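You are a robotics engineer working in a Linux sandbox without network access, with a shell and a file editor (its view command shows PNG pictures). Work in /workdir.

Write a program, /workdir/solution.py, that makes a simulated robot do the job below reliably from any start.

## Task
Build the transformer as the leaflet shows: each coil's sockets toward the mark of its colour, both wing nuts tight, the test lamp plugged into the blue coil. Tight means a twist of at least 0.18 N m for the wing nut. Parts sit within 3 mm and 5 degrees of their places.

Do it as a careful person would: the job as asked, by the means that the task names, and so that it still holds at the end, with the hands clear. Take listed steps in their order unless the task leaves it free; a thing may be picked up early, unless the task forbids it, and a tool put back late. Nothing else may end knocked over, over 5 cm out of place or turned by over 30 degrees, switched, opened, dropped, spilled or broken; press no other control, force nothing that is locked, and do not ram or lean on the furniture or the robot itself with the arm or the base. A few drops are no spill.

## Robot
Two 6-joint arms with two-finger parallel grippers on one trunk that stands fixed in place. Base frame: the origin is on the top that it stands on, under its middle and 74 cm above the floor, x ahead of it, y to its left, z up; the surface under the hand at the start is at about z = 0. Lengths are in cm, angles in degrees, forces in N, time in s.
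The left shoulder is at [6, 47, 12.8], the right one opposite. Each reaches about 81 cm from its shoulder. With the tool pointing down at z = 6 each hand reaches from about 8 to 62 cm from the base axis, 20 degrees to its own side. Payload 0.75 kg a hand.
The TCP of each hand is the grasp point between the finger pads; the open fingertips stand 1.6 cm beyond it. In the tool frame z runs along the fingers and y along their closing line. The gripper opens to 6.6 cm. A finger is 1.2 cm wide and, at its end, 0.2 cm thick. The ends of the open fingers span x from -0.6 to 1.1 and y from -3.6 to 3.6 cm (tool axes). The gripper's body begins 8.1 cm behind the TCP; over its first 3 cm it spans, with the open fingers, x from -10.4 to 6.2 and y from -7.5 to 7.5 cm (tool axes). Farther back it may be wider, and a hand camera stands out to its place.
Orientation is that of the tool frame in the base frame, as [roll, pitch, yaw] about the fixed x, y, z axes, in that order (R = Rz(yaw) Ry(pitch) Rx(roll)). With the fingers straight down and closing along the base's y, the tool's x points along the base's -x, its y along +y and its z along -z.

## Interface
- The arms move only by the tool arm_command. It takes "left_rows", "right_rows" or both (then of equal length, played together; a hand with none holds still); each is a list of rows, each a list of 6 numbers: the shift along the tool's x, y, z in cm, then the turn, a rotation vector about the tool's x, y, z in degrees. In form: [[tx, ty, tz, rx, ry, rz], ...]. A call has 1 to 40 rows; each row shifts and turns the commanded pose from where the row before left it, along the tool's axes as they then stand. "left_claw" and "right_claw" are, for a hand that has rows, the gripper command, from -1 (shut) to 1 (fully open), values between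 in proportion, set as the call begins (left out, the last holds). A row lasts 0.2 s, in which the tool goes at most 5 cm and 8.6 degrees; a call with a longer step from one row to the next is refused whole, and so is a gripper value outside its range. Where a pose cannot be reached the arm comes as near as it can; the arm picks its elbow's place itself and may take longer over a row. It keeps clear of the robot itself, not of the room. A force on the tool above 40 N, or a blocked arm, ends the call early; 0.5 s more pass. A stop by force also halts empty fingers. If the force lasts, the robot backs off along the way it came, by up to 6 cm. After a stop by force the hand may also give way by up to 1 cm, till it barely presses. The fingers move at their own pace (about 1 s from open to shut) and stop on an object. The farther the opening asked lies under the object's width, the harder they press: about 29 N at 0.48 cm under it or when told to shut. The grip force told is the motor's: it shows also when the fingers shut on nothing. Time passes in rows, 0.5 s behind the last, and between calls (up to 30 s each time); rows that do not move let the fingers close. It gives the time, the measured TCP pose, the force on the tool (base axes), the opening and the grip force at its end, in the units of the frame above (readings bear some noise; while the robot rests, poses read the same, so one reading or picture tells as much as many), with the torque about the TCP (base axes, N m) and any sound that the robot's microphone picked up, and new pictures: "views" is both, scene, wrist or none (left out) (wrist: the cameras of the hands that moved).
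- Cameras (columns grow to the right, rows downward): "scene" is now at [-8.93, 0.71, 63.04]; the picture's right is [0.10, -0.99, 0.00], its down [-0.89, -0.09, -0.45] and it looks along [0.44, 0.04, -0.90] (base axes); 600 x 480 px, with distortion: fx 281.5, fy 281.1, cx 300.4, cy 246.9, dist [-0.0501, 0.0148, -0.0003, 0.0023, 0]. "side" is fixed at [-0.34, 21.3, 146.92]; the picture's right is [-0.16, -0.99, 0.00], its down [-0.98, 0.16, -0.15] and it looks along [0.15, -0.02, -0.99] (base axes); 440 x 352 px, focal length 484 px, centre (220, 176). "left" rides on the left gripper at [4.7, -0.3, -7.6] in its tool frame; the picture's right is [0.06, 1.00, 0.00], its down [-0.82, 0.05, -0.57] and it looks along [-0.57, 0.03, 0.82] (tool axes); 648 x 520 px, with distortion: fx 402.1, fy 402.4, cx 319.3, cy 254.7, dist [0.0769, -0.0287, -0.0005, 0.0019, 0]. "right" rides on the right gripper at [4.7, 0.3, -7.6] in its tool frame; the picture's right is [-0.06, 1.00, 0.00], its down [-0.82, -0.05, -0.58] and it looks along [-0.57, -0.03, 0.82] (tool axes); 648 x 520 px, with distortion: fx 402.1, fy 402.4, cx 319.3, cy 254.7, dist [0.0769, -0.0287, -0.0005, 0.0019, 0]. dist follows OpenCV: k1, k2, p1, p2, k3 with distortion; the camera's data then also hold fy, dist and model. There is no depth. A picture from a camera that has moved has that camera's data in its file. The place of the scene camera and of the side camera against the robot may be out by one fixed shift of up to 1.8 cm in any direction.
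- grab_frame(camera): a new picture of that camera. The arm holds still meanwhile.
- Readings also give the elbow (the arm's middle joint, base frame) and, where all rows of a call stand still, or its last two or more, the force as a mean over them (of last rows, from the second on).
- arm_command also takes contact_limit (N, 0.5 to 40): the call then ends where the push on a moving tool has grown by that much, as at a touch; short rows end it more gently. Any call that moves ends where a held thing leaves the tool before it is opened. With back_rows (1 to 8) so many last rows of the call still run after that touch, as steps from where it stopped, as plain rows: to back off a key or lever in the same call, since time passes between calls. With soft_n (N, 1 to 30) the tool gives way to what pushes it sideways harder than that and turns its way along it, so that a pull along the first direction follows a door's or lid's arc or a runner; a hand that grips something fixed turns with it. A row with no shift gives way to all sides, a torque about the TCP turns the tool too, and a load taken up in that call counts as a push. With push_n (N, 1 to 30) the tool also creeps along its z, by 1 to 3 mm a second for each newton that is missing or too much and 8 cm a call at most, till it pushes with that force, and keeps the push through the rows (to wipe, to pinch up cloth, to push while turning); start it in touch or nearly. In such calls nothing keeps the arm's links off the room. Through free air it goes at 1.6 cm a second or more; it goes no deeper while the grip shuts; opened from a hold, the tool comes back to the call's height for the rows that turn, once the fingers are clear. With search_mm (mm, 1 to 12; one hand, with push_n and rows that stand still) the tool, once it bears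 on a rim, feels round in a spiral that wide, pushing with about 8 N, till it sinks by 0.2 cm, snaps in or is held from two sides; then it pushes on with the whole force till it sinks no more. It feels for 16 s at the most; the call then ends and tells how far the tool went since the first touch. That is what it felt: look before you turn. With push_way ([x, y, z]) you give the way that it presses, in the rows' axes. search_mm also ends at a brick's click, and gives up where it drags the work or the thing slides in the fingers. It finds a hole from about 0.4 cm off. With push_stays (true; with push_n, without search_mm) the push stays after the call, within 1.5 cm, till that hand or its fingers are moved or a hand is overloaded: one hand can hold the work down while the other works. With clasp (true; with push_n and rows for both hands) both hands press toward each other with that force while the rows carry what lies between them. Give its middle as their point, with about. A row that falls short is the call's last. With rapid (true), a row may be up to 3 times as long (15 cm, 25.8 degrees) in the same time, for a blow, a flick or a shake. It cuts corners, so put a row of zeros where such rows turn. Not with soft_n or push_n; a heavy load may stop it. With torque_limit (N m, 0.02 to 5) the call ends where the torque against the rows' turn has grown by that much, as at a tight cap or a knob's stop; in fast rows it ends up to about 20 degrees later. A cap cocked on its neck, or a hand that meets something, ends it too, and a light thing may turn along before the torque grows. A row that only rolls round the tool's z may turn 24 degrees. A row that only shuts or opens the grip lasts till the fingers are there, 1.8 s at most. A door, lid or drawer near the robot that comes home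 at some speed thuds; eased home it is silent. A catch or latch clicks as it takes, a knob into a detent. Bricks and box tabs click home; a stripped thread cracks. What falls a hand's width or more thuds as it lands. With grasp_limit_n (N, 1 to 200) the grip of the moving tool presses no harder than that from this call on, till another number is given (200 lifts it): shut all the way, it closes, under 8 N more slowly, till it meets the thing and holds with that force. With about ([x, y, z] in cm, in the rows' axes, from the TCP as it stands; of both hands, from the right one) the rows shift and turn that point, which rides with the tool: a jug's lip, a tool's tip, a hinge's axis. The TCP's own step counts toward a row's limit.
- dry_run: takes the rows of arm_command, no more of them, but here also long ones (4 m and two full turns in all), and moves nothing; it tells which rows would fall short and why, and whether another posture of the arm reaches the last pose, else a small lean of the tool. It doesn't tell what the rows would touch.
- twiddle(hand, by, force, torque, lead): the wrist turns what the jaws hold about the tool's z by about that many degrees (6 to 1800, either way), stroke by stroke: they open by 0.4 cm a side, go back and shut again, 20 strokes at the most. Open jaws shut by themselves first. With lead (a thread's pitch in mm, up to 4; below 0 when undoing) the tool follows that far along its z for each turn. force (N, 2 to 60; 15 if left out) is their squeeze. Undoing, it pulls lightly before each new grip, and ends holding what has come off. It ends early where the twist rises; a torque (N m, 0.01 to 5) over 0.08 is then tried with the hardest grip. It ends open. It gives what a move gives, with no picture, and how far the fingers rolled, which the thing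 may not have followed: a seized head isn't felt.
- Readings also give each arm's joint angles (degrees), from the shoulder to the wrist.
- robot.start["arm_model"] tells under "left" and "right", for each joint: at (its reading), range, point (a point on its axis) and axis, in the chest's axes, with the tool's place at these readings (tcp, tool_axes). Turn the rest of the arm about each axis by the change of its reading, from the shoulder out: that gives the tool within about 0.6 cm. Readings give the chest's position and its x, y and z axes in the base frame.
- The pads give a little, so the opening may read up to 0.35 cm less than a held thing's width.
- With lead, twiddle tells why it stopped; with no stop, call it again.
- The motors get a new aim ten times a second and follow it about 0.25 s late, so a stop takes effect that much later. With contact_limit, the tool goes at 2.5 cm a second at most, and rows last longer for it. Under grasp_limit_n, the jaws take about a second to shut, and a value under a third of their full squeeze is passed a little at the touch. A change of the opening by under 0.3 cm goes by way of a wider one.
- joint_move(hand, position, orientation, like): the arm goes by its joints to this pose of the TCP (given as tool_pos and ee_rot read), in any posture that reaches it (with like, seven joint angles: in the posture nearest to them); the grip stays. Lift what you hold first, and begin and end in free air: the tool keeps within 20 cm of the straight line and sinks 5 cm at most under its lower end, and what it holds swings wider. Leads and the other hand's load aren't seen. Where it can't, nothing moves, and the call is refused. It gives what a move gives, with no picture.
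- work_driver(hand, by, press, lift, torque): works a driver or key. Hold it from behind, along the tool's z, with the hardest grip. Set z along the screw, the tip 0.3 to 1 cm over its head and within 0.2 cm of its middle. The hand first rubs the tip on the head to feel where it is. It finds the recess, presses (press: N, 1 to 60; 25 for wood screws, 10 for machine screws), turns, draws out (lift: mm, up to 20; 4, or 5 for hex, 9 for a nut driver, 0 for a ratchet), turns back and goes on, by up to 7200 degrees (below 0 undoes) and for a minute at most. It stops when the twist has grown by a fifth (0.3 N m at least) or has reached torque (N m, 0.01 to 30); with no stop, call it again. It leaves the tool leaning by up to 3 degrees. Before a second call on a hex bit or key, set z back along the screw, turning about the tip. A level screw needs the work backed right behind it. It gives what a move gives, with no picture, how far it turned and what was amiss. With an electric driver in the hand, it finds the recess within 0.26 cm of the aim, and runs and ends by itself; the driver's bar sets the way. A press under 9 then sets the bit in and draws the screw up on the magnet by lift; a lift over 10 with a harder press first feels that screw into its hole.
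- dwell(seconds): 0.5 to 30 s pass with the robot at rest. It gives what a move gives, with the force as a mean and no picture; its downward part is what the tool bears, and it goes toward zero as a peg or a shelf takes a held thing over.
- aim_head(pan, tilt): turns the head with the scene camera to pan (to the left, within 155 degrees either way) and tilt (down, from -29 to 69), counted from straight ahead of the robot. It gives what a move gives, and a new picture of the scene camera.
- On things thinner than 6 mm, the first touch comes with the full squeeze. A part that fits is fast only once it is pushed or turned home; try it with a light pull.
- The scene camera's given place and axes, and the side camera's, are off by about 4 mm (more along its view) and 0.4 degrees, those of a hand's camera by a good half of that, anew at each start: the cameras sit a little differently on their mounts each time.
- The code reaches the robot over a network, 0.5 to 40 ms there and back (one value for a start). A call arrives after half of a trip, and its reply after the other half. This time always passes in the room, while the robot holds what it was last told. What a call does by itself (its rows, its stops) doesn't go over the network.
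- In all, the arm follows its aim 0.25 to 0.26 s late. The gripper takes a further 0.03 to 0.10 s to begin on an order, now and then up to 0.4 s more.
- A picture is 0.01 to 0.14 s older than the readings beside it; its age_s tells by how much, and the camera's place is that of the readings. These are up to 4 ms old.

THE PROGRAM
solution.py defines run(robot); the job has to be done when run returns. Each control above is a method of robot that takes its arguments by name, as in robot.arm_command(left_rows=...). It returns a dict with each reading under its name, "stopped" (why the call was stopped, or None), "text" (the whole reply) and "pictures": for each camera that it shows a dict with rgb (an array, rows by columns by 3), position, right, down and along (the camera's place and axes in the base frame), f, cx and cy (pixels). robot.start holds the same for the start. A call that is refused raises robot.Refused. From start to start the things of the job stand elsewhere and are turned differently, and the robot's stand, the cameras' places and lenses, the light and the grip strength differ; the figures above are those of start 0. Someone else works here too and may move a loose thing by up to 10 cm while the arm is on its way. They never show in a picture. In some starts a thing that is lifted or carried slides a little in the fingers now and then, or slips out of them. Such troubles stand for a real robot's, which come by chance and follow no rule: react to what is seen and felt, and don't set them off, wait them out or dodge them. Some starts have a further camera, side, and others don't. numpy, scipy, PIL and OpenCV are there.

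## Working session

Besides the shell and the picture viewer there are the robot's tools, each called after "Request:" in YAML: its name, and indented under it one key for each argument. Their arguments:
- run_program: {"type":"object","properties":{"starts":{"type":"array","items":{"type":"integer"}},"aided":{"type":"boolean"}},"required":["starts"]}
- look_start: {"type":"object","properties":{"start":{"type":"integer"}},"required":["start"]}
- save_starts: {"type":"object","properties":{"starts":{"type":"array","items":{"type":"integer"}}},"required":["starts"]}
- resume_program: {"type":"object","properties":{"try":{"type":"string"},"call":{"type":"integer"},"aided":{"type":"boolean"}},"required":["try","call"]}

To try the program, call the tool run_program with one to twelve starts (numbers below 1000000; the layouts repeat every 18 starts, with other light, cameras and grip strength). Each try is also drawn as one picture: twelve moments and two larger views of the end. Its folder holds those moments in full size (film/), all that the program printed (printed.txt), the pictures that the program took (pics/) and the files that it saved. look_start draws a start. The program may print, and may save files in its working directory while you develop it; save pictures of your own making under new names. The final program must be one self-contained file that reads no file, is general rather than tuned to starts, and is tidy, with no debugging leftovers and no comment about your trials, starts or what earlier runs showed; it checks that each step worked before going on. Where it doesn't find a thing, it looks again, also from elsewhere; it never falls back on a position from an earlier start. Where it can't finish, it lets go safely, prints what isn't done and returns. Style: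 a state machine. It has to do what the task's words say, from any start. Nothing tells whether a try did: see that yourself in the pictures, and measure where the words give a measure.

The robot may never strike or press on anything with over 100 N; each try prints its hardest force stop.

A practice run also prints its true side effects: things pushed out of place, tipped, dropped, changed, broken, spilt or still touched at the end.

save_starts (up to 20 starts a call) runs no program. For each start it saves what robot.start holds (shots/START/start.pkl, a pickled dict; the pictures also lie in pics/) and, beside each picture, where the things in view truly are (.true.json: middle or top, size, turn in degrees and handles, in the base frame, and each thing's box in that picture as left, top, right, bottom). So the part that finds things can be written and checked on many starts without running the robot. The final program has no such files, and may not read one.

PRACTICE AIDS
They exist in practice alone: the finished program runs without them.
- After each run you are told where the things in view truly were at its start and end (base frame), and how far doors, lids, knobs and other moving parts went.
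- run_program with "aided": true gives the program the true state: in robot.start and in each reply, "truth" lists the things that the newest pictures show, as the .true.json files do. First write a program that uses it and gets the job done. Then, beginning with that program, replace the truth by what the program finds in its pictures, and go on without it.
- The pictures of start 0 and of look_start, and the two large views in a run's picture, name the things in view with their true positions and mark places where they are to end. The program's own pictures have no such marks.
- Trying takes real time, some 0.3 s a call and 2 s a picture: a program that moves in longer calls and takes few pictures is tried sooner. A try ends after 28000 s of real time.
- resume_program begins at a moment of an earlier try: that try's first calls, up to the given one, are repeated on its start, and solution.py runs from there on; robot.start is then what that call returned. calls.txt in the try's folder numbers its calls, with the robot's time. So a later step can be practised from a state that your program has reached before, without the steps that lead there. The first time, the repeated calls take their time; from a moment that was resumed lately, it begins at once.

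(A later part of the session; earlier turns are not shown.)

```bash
    s.paint(BRIGHT, (-0.4, 0.4), (-1.3, -0.8, 0.8, 1.3), 1.75)
    return s.done()


SHAPES = {"stand": stand_shape(), "board": board_shape(), "red coil": coil_shape(RED),
          "blue coil": coil_shape(BLUE), "clamp bar": bar_shape(), "core": core_shape(), "yoke": yoke_shape(),
          "lamp": lamp_shape(), "first nut": nut_shape(), "second nut": nut_shape()}


def finger_outline(width, side):
    """A finger's outline as the hand's camera sees it, in the tool frame: down the back, up the front."""
    corners = np.array([[-3.03, 0.79, -6.45], [-0.138, 0, 1.617], [0.863, 0, 1.617], [0.863, 0.15, 1.617],
                        [1.775, 2.189, -3.0]])
    return (corners + width / 2 * Y) * [1, side, 1]


def finger_edges(width):
    """Edge rows (as Shape.edges gives them) of both fingers."""
    rows = []
    for side in (1, -1):
        top, back, front, outer, base = finger_outline(width, side)
        for a, b, count in ((top, back, 18), (back, front, 6), (outer, (outer + base) / 2, 12)):
            for t in np.linspace(0.15, 0.88, count):
                rows.append(np.r_[a + t * (b - a), -side * unit(b - a), 1, 1])
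    return np.array(rows)


def hand_boxes(width):
    """The room that a hand takes up, in the tool frame."""
    boxes = [[[-3.5, -7.5, -20], [3.5, 7.5, -8.1]], [[-10.4, -2.5, -14], [-3.5, 2.5, -8.1]],
             [[3.5, -1.5, -12], [6.2, 1.5, -7.3]]]
    for z0, z1, x0, x1, thick in ((0.8, 1.6, -0.45, 1.05, 0.5), (0, 0.8, -0.7, 1.2, 0.9), (-2, 0, -1.45, 1.6, 1.75),
                                  (-4.5, -2, -2.3, 2.1, 2.4), (-8.1, -4.5, -3.3, 3.0, 2.6)):
        boxes += [[[x0, width / 2, z0], [x1, width / 2 + thick, z1]],
                  [[x0, -width / 2 - thick, z0], [x1, -width / 2, z1]]]
    return np.array(boxes)


E
cat > 20_view.py <<'E'
# ------------------------------------------------------------------------------------------ pictures

class View:
    """One picture with its camera's model. Points are in the camera's frame."""

    def __init__(self, camera, picture):
        self.camera, self.image = camera, np.asarray(picture["rgb"]).astype(np.float32)
        u, _, v = np.linalg.svd(np.array([picture["right"], picture["down"], picture["along"]], float).T)
        self.told = pose(picture["position"], u @ v)
        self.focal = np.array([picture["f"], picture.get("fy", picture["f"])])
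        self.centre = np.array([picture["cx"], picture["cy"]])
        self.dist = np.array(picture.get("dist", np.zeros(5)), float)
        self.size = np.array(self.image.shape[1::-1])
        self.covered = np.zeros(self.image.shape[:2], np.uint8)
        self.cache = {}

    def pixel(self, points):
        flat = np.clip(points[..., :2] / np.maximum(points[..., 2:], 0.3), -1.8, 1.8)
        (x, y), (k1, k2, p1, p2, k3) = np.moveaxis(flat, -1, 0), self.dist
        r = np.minimum(x * x + y * y, 2.0)
        gain = 1 + r * (k1 + r * (k2 + r * k3))
        bent = [x * gain + 2 * p1 * x * y + p2 * (r + 2 * x * x), y * gain + p1 * (r + 2 * y * y) + 2 * p2 * x * y]
        return np.stack(bent, -1) * self.focal + self.centre

    def project(self, T, rows):
        """Pixels and picture normals of a thing's edge rows, and the pixels' change with a step of its pose T."""
        points = apply(T, rows[:, :3])
        pixels = self.pixel(points)
        along = unit(self.pixel(points + 0.01 * rows[:, 3:6] @ T[:3, :3].T) - pixels)
        depth = np.maximum(points[:, 2:], 0.3)
        slope = np.zeros((len(rows), 2, 3))
        slope[:, [0, 1], [0, 1]] = self.focal / depth
        slope[:, :, 2] = -self.focal * points[:, :2] / depth ** 2
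        swing = np.radians(np.cross((points - T[:3, 3])[:, None], slope))
        return pixels, along[:, ::-1] * [-1, 1], np.concatenate([slope, swing], 2)

    def shows(self, points, fingers=False):
        """Which points fall into the picture and aren't behind the camera's own fingers."""
        pixels = self.pixel(points)
        inside = (points[:, 2] > 2) & (pixels > 4).all(1) & (pixels < self.size - 5).all(1)
        if not fingers:
            inside[inside] = self.at(self.covered, pixels[inside]) == 0
        return inside

    def at(self, layer, pixels, *which):
        column, row = np.moveaxis(np.clip(pixels + 0.5, 0, self.size - 1).astype(np.int32), -1, 0)
        return layer[(*which, row, column)]

    def cover_fingers(self, mount, width):
        self.covered[:] = 0
        for side in (1, -1):
            corners = apply(inv(mount), finger_outline(width, side))
            outline = self.pixel(np.concatenate([np.linspace(a, b, 8) for a, b in zip(corners, corners[1:])]))
            far = outline[-1] + 8 * (outline[-1] - outline[-3])
            outline = np.r_[outline, [far, [far[0], 2000], [outline[0, 0], 2000]]]
            cv2.fillPoly(self.covered, [np.round(outline).astype(np.int32)], 1)
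        self.covered = cv2.dilate(self.covered, np.ones((11, 11), np.uint8))
        self.cache = {}

    def nearest_edges(self, pixels, normals, signs, sigma):
        """For each pixel: offset of the likeliest edge along its normal, trust in it, and how well it fits."""
        reach = int(2.5 * np.max(sigma) + 3)
        offsets, taps = np.arange(-reach, reach + 1), np.linspace(-2.4, 2.4, 4)
        grid = (pixels[:, None, None] + offsets[:, None, None] * normals[:, None, None]
                + taps[:, None] * (normals[:, ::-1] * [1, -1])[:, None, None])
        colours = cv2.remap(self.image, grid.reshape(len(pixels), -1, 2).astype(np.float32), None,
                            cv2.INTER_LINEAR, borderMode=cv2.BORDER_REPLICATE)
        colours = colours.reshape(*grid.shape[:3], 3).mean(2)
        change = (colours[:, 2:] - colours[:, :-2]) / 2
        strength = np.sqrt((change ** 2).mean(2)) * (signs[:, None] * change.sum(2) >= 0)
        before, here, after = strength[:, :-2], strength[:, 1:-1], strength[:, 2:]
        peak = (here > before) & (here >= after)
        place = offsets[2:-2] + peak * 0.5 * (before - after) / np.minimum(before - 2 * here + after, -1e-6)
        contrast = (here / (1.2 + 0.025 * colours[:, 2:-2].mean(2))) ** 2
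        merit = peak * contrast / (1 + contrast) * np.sqrt(here / np.maximum(here.max(1, keepdims=True), 1e-6))
        merit *= np.exp(-0.5 * (place / np.reshape(sigma, (-1, 1))) ** 2)
        best = np.arange(len(pixels)), merit.argmax(1)
        return place[best], merit[best] / (merit.sum(1) + 0.1), merit[best]

    def layers(self, blur):
        """Pictures of edge strength in eight directions, then of the four colours, for coarse searches."""
        if blur not in self.cache:
            smooth = cv2.GaussianBlur(self.image, (0, 0), 0.7)
            grey = smooth.mean(2)
            dx, dy = (cv2.Sobel(smooth, -1, i, 1 - i) / 8 for i in (1, 0))
            xx, xy, yy = (dx * dx).mean(2), (dx * dy).mean(2), (dy * dy).mean(2)
            layers = []
            for angle in np.arange(8) * np.pi / 8:
                c, s = np.float32([np.cos(angle), np.sin(angle)])
                across = np.maximum(c * c * xx + 2 * c * s * xy + s * s * yy, 0)
                excess = np.maximum(np.sqrt(across) - 2 * np.sqrt(np.maximum(xx + yy - across, 0)), 0)
                contrast = (excess / (1.5 + 0.03 * grey)) ** 2 * (self.covered == 0)
                layer = cv2.dilate(contrast / (1 + contrast), np.ones((2 * blur + 1,) * 2, np.uint8))
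                layer = cv2.GaussianBlur(layer, (0, 0), blur)
                layers.append(layer - 0.6 * cv2.blur(layer, (12 * blur + 1,) * 2))
            red, green, blue = np.moveaxis(smooth, 2, 0)
            ground = np.percentile(grey[self.covered == 0], 90) + 1
            for measure in ((red - np.maximum(green, blue)) / (red + 20) / 0.45,
                            (blue - np.maximum(red, green)) / (blue + 20) / 0.3,
                            (0.45 - grey / ground) / 0.15, (grey / ground - 0.55) / 0.25):
                layers.append(np.clip(measure, 0, 1))
            layers = np.array(layers, np.float32)
            layers[:, self.covered > 0] = layers[:, [0, -1]] = layers[:, :, [0, -1]] = 0.05
            self.cache[blur] = layers
        return self.cache[blur]

    def support(self, pixels, normals, weights, blur):
        """How much edge there is under each of many placings of the same edge pieces."""
        direction = np.round(np.arctan2(normals[:, 1], normals[:, 0]) * 8 / np.pi).astype(int) % 8
        return self.at(self.layers(blur), pixels, direction) @ weights / weights.sum()

    def colour(self, pixels, colours, blur):
        return self.at(self.layers(blur), pixels, 8 + np.asarray(colours, int)).mean(-1)


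E
cat > 30_belief.py <<'E'
# -------------------------------------------------------------------------------------------- belief

HANDS = ("left", "right")
JOINT_ERRORS = np.array([1.0, 0.8, 1.0, 2.0, 2.0, 3.0])
ARM_RESIDUE = spread(0.06, 0.15)
PICTURE_ERROR = spread(0.012, 0.08)
FOUND = 0.5


class Belief:
    """One Gaussian estimate of the things' poses, the cameras' mounts and the errors of the arms' readings.

    Poses come with their change for a step of the whole estimate. A held thing is kept in its tool's frame.
    """

    def __init__(self, arms, mounts):
        self.arms, self.holder, self.known = arms, {}, set()
        self.value, sigmas = {"scene": np.zeros(6)}, [spread(1.0, 0.5)]
        for hand in HANDS:
            self.value.update({(hand, "joints"): np.zeros(6), (hand, "residue"): np.zeros(6),
                               (hand, "mount"): mounts[hand]})
            sigmas += [JOINT_ERRORS, ARM_RESIDUE, spread(0.25, 0.25)]
        self.value.update({name: np.eye(4) for name in SHAPES})
        self.slot = {key: slice(6 * i, 6 * i + 6) for i, key in enumerate(self.value)}
        self.cov = np.diag(np.r_[np.concatenate(sigmas), np.zeros(6 * len(SHAPES))] ** 2)
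        self.still = np.zeros(len(self.cov))

    def entry(self, key, step=None):
        change, value = np.zeros((6, len(self.cov))), self.value[key]
        change[:, self.slot[key]] = np.eye(6)
        if step is not None:
            value = value + step[self.slot[key]] if value.ndim == 1 else nudged(value, step[self.slot[key]])
        return value, change

    def shift(self, step):
        self.value = {key: self.entry(key, step)[0] for key in self.value}

    @staticmethod
    def chain(outer, inner):
        (A, dA), (B, dB) = outer, inner
        return A @ B, lever(A[:3, :3] @ B[:3, 3]) @ dA + both(A) @ dB

    @staticmethod
    def between(frame, thing):
        (A, dA), (B, dB) = frame, thing
        return inv(A) @ B, both(A).T @ (dB - lever(B[:3, 3] - A[:3, 3]) @ dA)

    def tool(self, hand, step=None):
        arm = self.arms[hand]
        (joints, d_joints), (residue, d_residue) = (self.entry((hand, k), step) for k in ("joints", "residue"))
        return nudged(arm.reading, arm.jacobian @ joints + residue), arm.jacobian @ d_joints + d_residue

    def reading_error(self, hand, jacobian):
        return jacobian @ self.value[hand, "joints"] + self.value[hand, "residue"]

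    def camera(self, view, step=None):
        if view.camera in HANDS:
            return self.chain(self.tool(view.camera, step), self.entry((view.camera, "mount"), step))
        error, change = self.entry("scene", step)
        return nudged(view.told, error), change

    def thing(self, name, step=None):
        if name in HANDS:
            return self.tool(name, step)
        own = self.entry(name, step)
        return self.chain(self.tool(self.holder[name], step), own) if name in self.holder else own

    def __getitem__(self, name):
        return self.thing(name)[0]

    def doubt(self, name, against):
        """Standard deviations of one thing's pose in another's frame."""
        change = self.between(self.thing(against), self.thing(name))[1]
        return np.sqrt(np.maximum(np.diag(change @ self.cov @ change.T), 0))

    def restate(self, key, value, change):
        """Makes an entry a function of the present estimate."""
        self.value[key] = value
        rows = change @ self.cov
        corner = rows @ change.T
        self.cov[self.slot[key]], self.cov[:, self.slot[key]] = rows, rows.T
        self.cov[self.slot[key], self.slot[key]] = corner

    def loosen(self, key, sigmas, axes=np.eye(6)):
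        self.cov[self.slot[key], self.slot[key]] += axes * np.square(sigmas) @ axes.T

    def suppose(self, name, T, sigmas):
        """Starts a lying thing's estimate afresh."""
        self.holder.pop(name, None)
        self.known.add(name)
        self.restate(name, T, np.zeros((6, len(self.cov))))
        self.loosen(name, sigmas)

    def forget(self, name):
        self.holder.pop(name, None)
        self.known.discard(name)

    def attach(self, name, hand):
        self.restate(name, *self.between(self.tool(hand), self.thing(name)))
        self.holder[name] = hand

    def detach(self, name):
        self.restate(name, *self.thing(name))
        del self.holder[name]

    def tell(self, change, error, sigmas):
        """Takes in a measurement: change @ step should equal error."""
        rows = change @ self.cov
        gain = np.linalg.solve(rows @ change.T + np.diag(np.square(sigmas)), rows).T
        self.shift(gain @ error)
        self.cov -= gain @ rows

    def moved(self, hand, step):
        """What the joints' errors don't explain is forgotten as the hand moves on."""
        kept = np.exp(-norm(step[:3]) / 15 - norm(step[3:]) / 90)
        value, change = self.entry((hand, "residue"))
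        self.restate((hand, "residue"), kept * value, kept * change)
        self.loosen((hand, "residue"), ARM_RESIDUE * np.sqrt(1 - kept ** 2))

    def blockers(self, view, step=None):
        """Boxes and poses in the camera's frame of all that may hide something."""
        into = inv(self.camera(view, step)[0])
        found = {name: (SHAPES[name].boxes, into @ self.thing(name, step)[0]) for name in self.known - {"board"}}
        for hand in set(HANDS) - {view.camera}:
            found[hand] = hand_boxes(self.arms[hand].width) + [[-0.2], [0.2]], into @ self.tool(hand, step)[0]
        return found

    def visible(self, view, names, step=None):
        """The edge rows that the picture should show of each of these things."""
        blockers, camera, found = self.blockers(view, step), self.camera(view, step), {}
        for name in names:
            T = self.between(camera, self.thing(name, step))[0]
            rows = finger_edges(self.arms[name].width) if name in HANDS else SHAPES[name].edges(inv(T)[:3, 3])
            rows = rows[view.shows(apply(T, rows[:, :3]), fingers=name in HANDS)]
            for other, (boxes, B) in blockers.items():
                if other != name and name not in HANDS and len(rows):
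                    rows = rows[~hidden(boxes, inv(B)[:3, 3], apply(inv(B) @ T, rows[:, :3]))]
            if len(rows) >= 8:
                found[name] = rows
        return found

    def refine(self, view, names, step, sigmas):
        """Fits the things' edges from a first step on. Gives the step, its information, and each thing's fit."""
        information, fits, size = np.zeros_like(self.cov), {}, len(self.cov)
        for turn, sigma in enumerate(sigmas):
            if turn in (0, len(sigmas) - 2):
                edges = self.visible(view, names, step)
            information, pull, camera, fits = np.zeros((size, size)), np.zeros(size), self.camera(view, step), {}
            for name, rows in edges.items():
                T, change = self.between(camera, self.thing(name, step))
                pixels, normals, slopes = view.project(T, rows)
                offset, trust, merit = view.nearest_edges(pixels, normals, rows[:, 7], sigma)
                A, weight = np.einsum("ni,nij->nj", normals, slopes), rows[:, 6] * trust / sigma ** 2
                H = A.T @ (A * weight[:, None])
                damping = np.linalg.inv(np.eye(6) + H * PICTURE_ERROR ** 2)
                information += change.T @ damping @ H @ change
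                pull += change.T @ damping @ A.T @ (weight * offset)
                fits[name] = (merit @ rows[:, 6] / rows[:, 6].sum(), rows[:, 6].sum())
            step = self.cov @ np.linalg.solve(np.eye(size) + information @ self.cov, pull + information @ step)
        return step, information, fits

    def guesses(self, view, names, count):
        """First steps for a fit, from a coarse search over the ways in which the estimate may be wrong."""
        edges, camera = self.visible(view, names), self.camera(view)
        if not edges:
            return []
        parts = []
        for name, rows in edges.items():
            T, change = self.between(camera, self.thing(name))
            pixels, normals, slopes = view.project(T, rows)
            parts.append((pixels, normals, slopes @ change, rows[:, 6]))
        pixels, normals, slopes, weights = (np.concatenate(p) for p in zip(*parts))
        some = np.linspace(0, len(pixels) - 1, min(len(pixels), 240)).astype(int)
        values, vectors = np.linalg.eigh(self.cov)
        root = vectors * np.sqrt(np.maximum(values, 0))
        slopes = slopes[some].reshape(-1, len(self.cov))
        _, sizes, ways = np.linalg.svd(slopes @ root / np.sqrt(len(some)), full_matrices=False)
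        if sizes[0] < 1.5:
            return [self.still]
        blur = 3 if sizes[0] > 8 else 2
        axes = [np.arange(-(3 * s // (2 * blur)), 3 * s // (2 * blur) + 1) * 2 * blur / s for s in sizes[:4] + 1e-9]
        grid = np.stack(np.meshgrid(*axes), -1).reshape(-1, len(axes))
        grid = grid[np.argsort(norm(grid))][:min(60000, (norm(grid) < 3.2).sum())]
        basis = root @ ways[:len(axes)].T
        moves = np.float32(grid) @ np.float32(slopes @ basis).T
        score = view.support(np.float32(pixels[some]) + moves.reshape(len(grid), -1, 2), normals[some],
                             weights[some], blur) - 0.004 * norm(grid) ** 2
        found = [self.still]
        for _ in range(min(count, len(grid))):
            best = score.argmax()
            found.append(basis @ grid[best])
            score[norm((grid - grid[best]) * sizes[:len(axes)]) < 3 * blur] = -9
        return found

    def attempt(self, view, names, count=3):
        """The best fit of a group of things, as refine gives it."""
        def merit(result):
            step, _, fits = result
            oddness = step @ np.linalg.solve(self.cov + 1e-6 * np.eye(len(step)), step)
            return sum((fit - 0.3) * weight for fit, weight in fits.values()) - 0.3 * oddness

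        results = [self.refine(view, names, step, (4, 3, 2, 1.5, 1.2, 1, 1))
                   for step in self.guesses(view, names, count)]
        return max(results, key=merit, default=(self.still, None, {}))

    def absorb(self, view, names, count=3):
        """Takes in what the picture shows of those things of a group that fit. Gives each one's fit."""
        step, information, fits = self.attempt(view, names, count)
        good = [name for name in fits if fits[name][0] >= FOUND]
        if good:
            if len(good) < len(fits):
                step, information, better = self.refine(view, good, step, (2, 1.5, 1, 1))
                fits.update(better)
            self.shift(step)
            cov = self.cov @ np.linalg.inv(np.eye(len(step)) + information @ self.cov)
            self.cov = (cov + cov.T) / 2
        return fits

    def observe(self, view, unsure=()):
        """Fits a picture: first the things that lie where they did, then each unsure one by itself."""
        unsure = [name for name in unsure if name in self.known]
        fits = self.absorb(view, [name for name in SHAPES if name in self.known and name not in unsure])
        for name in unsure:
            fits.update(self.absorb(view, [name], 5))
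        return fits

    def search(self, view, name, level, centre, reach, count=6):
        """Likely poses, best first, of a thing that stands at this level within reach of a centre."""
        shape, into = SHAPES[name], inv(self.camera(view)[0])
        blur = 1 if view.camera == "scene" else 3
        grain = 1.6 * blur * norm(apply(into, [*centre, level])) / view.focal[0]
        cell = max(6.0, shape.radius / 2)
        ticks = np.arange(-cell / 2, cell / 2, grain)
        moves = np.array([[x, y, 0] for x in ticks for y in ticks])
        period = 180 if shape.symmetric else 360
        yaws = np.linspace(0, period, int(np.radians(period) * shape.radius / grain / 1.8) + 2)[:-1]
        layers, saved = view.layers(blur), view.layers(blur).copy()
        for other, (boxes, T) in self.blockers(view).items():
            for lo, hi in boxes if other not in (name, "stand") else ():
                corners = apply(T, list(itertools.product(*zip(lo - 0.15, hi + 0.15))))
                if corners[:, 2].min() > 1:
                    blank = np.zeros_like(view.covered)
                    cv2.fillConvexPoly(blank, cv2.convexHull(np.int32(view.pixel(corners))), 1)
                    layers[:, blank > 0] = 0.05
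        found = []
        for x, y in itertools.product(*(c + cell * np.arange(-round(r / cell), round(r / cell) + 1)
                                        for c, r in zip(centre, reach))):
            if not view.shows(apply(into, [[x, y, level]] + moves[::7])).any():
                continue
            for yaw in yaws:
                W = pose([x, y, level], rot(Z, yaw))
                rows = shape.edges(inv(into @ W)[:3, 3])
                rows = rows[::len(rows) // 90 + 1]
                spots = np.c_[shape.spots[:, :3], np.tile(X, (len(shape.spots), 1))]
                pixels, normals, slopes = view.project(into @ W, np.r_[rows[:, :6], spots])
                pixels = pixels + (moves @ into[:3, :3].T @ slopes[..., :3].reshape(-1, 3).T).reshape(len(moves), -1, 2)
                score = view.support(pixels[:, :len(rows)], normals[:len(rows)], rows[:, 6], blur)
                if len(spots):
                    score *= 0.3 + 0.7 * view.colour(pixels[:, len(rows):], shape.spots[:, 3], blur)
                found.append((score.max(), shifted(W, moves[score.argmax()])))
        layers[:] = saved
        best = []
        for score, T in sorted(found, key=lambda item: -item[0]):
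            if all(norm(apply(T, shape.points[::9]) - apply(B, shape.points[::9])).mean() > 3 * grain for _, B in best):
                best.append((score, T))
            if len(best) == count:
                break
        return best


E
cat > /tmp/f.py <<'E'
import sys,time,pickle,json; sys.path.insert(0,'/workdir/dev')
from mont import mont
exec(''.join(open(f'/workdir/src/{f}.py').read() for f in('00_head','10_shapes','20_view','30_belief')))
np.set_printoptions(suppress=True,linewidth=200)
class A: pass
for s in map(int,sys.argv[1:]):
    st=pickle.load(open(f'/workdir/shots/{s}/start.pkl','rb')); arms={}
    for h in HANDS:
        a=arms[h]=A(); a.reading=pose(st[h+'_tool_pos'],Rotation.from_euler('xyz',st[h+'_ee_rot'],degrees=True).as_matrix()); a.jacobian=np.eye(6)*.1; a.width=6.6
    b=Belief(arms,{h:inv(arms[h].reading)@View(h,st['pictures'][h]).told for h in HANDS}); v=View('scene',st['pictures']['scene'])
    print('start',s)
    for n,z in(('stand',2.8),('board',1),('red coil',1),('blue coil',1),('clamp bar',1.8),('core',1),('yoke',1),('lamp',2.65),('first nut',1),('second nut',1)):
        t=time.time(); c=b.search(v,n,z,(29,0),(18,18) if n in('stand','board') else (18,36),4); out=[]
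        for sc,T in c:
            b.suppose(n,T,spread([.3,.3,.01],[.01,.01,4])); step,_,f=b.refine(v,[n],b.still,(2,1.5,1,1)); out.append((sc,f.get(n,(0,0))[0],b.thing(n,step)[0]))
        print(' ',n,round(time.time()-t,1),[(round(float(a),2),round(float(q),2),T[:2,3].round(1).tolist(),round(yaw_of(T))) for a,q,T in out])
        b.suppose(n,max(out,key=lambda o:o[0]+o[1])[2],spread([.3,.3,.01],[.01,.01,4]))
E
python3 /tmp/f.py 0 2 3
```

```text
start 0
  stand 6.1 [(0.42, 0.76, [21.6, 4.3], 0), (0.32, 0.58, [21.6, 4.3], -179), (0.27, 0.4, [21.6, 3.1], 3), (0.26, 0.48, [20.5, 3.9], 11)]
  board 2.5 [(0.5, 0.78, [25.8, 4.2], 0), (0.46, 0.76, [25.8, 4.2], -180), (0.37, 0.58, [25.8, 11.5], 180), (0.36, 0.6, [25.8, 12.3], 0)]
  red coil 3.2 [(0.45, 0.72, [20.8, 29.5], 8), (0.33, 0.53, [20.5, 29.1], -162), (0.26, 0.41, [17.3, 29.0], 176), (0.25, 0.37, [18.6, 29.0], -168)]
  blue coil 3.1 [(0.4, 0.75, [20.9, 20.4], -6), (0.25, 0.4, [20.9, 20.4], -164), (0.25, 0.35, [17.7, 20.8], 166), (0.24, 0.53, [21.2, 20.4], 176)]
  clamp bar 1.9 [(0.46, 0.65, [24.9, -16.1], 0), (0.38, 0.64, [24.9, -16.1], 179), (0.33, 0.48, [24.5, -15.0], 2), (0.3, 0.37, [24.1, -16.5], 8)]
  core 1.1 [(0.45, 0.8, [30.5, 25.5], 0), (0.35, 0.5, [22.1, 4.2], 7), (0.34, 0.81, [30.5, 25.9], 179), (0.32, 0.51, [44.8, 25.5], 21)]
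  yoke 0.9 [(0.44, 0.7, [33.6, -21.2], 86), (0.35, 0.56, [13.4, 26.9], -1), (0.35, 0.44, [48.5, -37.3], 110), (0.33, 0.35, [22.0, 4.2], 3)]
  lamp 0.4 [(0.6, 0.89, [17.3, -21.4], 0), (0.48, 0.77, [17.3, -21.4], 169), (0.43, 0.75, [47.2, 22.2], 102), (0.39, 0.71, [48.9, 38.3], 140)]
  first nut 0.5 [(0.38, 0.58, [46.1, -38.6], 160), (0.37, 0.59, [46.5, -38.6], 0), (0.35, 0.54, [46.9, 34.6], 115), (0.34, 0.5, [18.6, -15.0], 106)]
  second nut 0.4 [(0.35, 0.54, [46.9, 34.6], 115), (0.34, 0.5, [18.6, -15.0], 106), (0.31, 0.43, [28.5, -4.4], 95), (0.29, 0.36, [28.5, 14.8], 113)]
start 2
  stand 5.1 [(0.37, 0.72, [25.8, -1.8], 0), (0.28, 0.55, [26.0, -1.8], -179), (0.27, 0.5, [24.6, -1.8], 11), (0.26, 0.43, [47.3, 21.6], 1)]
  board 1.8 [(0.46, 0.79, [30.1, -1.6], 0), (0.42, 0.79, [30.1, -1.6], 180), (0.37, 0.56, [30.1, 8.2], -1), (0.36, 0.64, [30.1, -8.6], 0)]
  red coil 2.6 [(0.41, 0.72, [25.1, 23.3], 8), (0.38, 0.61, [24.8, 23.4], -167), (0.27, 0.46, [25.6, 23.8], -86), (0.25, 0.43, [25.6, 23.8], 100)]
  blue coil 2.6 [(0.39, 0.71, [25.6, 14.2], -6), (0.31, 0.53, [25.2, 14.6], 172), (0.27, 0.48, [26.0, 15.0], -173), (0.25, 0.5, [25.6, 14.2], -92)]
  clamp bar 1.6 [(0.45, 0.6, [29.2, -22.8], 0), (0.32, 0.59, [29.2, -22.3], 179), (0.29, 0.53, [29.2, -21.0], 2), (0.28, 0.38, [28.3, -22.4], 8)]
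  core 1.0 [(0.4, 0.73, [35.2, 20.1], 0), (0.32, 0.72, [35.2, 20.1], 179), (0.28, 0.6, [36.2, 20.1], 16), (0.28, 0.58, [26.4, -1.6], 0)]
  yoke 0.8 [(0.35, 0.55, [38.0, -27.8], 84), (0.34, 0.34, [26.4, -2.1], 1), (0.33, 0.57, [17.8, 21.5], -1), (0.33, 0.45, [22.3, -25.2], 0)]
  lamp 0.4 [(0.58, 0.92, [21.4, -27.9], 0), (0.5, 0.81, [21.0, -27.5], 165), (0.41, 0.45, [14.0, -39.0], 49), (0.38, 0.81, [50.0, 16.4], 94)]
  first nut 0.4 [(0.33, 0.47, [33.8, -11.3], 78), (0.32, 0.42, [33.9, 8.1], 100), (0.3, 0.45, [42.7, -28.8], 156), (0.27, 0.33, [49.6, 15.9], 78)]
  second nut 0.4 [(0.32, 0.42, [33.9, 8.1], 100), (0.3, 0.45, [42.7, -28.8], 156), (0.27, 0.33, [49.6, 15.9], 78), (0.25, 0.47, [42.7, -27.9], 3)]
start 3
  stand 6.3 [(0.42, 0.73, [25.5, -1.9], 0), (0.32, 0.48, [25.4, -1.9], 179), (0.28, 0.44, [24.4, -1.9], -9), (0.27, 0.4, [47.5, 21.2], 8)]
  board 2.5 [(0.49, 0.78, [29.4, -2.1], 0), (0.47, 0.77, [29.4, -2.1], 180), (0.39, 0.65, [29.8, -8.3], 0), (0.38, 0.65, [29.4, -9.1], 180)]
  red coil 3.2 [(0.44, 0.72, [24.9, 23.0], 8), (0.28, 0.54, [24.1, 23.0], -168), (0.25, 0.47, [24.5, 22.7], -156), (0.25, 0.45, [24.9, 23.1], -86)]
  blue coil 3.2 [(0.35, 0.65, [24.9, 13.9], -6), (0.28, 0.53, [24.5, 13.9], 173), (0.22, 0.29, [22.9, 13.9], -171), (0.22, 0.31, [21.6, 15.0], 170)]
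  clamp bar 2.0 [(0.48, 0.69, [28.4, -22.6], 0), (0.41, 0.68, [28.4, -22.6], 179), (0.34, 0.51, [28.5, -21.0], 1), (0.29, 0.46, [28.5, -21.1], 178)]
  core 1.2 [(0.43, 0.77, [34.8, 19.5], -1), (0.37, 0.76, [34.8, 19.4], 178), (0.31, 0.47, [26.0, -2.2], 2), (0.31, 0.38, [33.7, 19.1], 17)]
  yoke 0.9 [(0.38, 0.6, [17.3, 20.8], 0), (0.37, 0.63, [37.3, -27.7], 85), (0.36, 0.31, [25.9, -2.2], -3), (0.34, 0.35, [25.9, -2.6], 173)]
  lamp 0.5 [(0.57, 0.77, [21.2, -27.9], 1), (0.41, 0.66, [20.9, -27.5], 169), (0.38, 0.81, [50.0, 16.2], 101), (0.32, 0.83, [50.0, 29.0], 101)]
  first nut 0.5 [(0.33, 0.39, [32.4, 7.1], 88), (0.31, 0.59, [17.7, 17.8], -3), (0.3, 0.47, [22.1, -21.3], 109), (0.3, 0.5, [19.7, -16.1], 106)]
  second nut 0.5 [(0.33, 0.39, [32.4, 7.1], 88), (0.3, 0.47, [22.1, -21.3], 109), (0.3, 0.5, [19.7, -16.1], 106), (0.28, 0.44, [32.0, -11.7], 66)]
```

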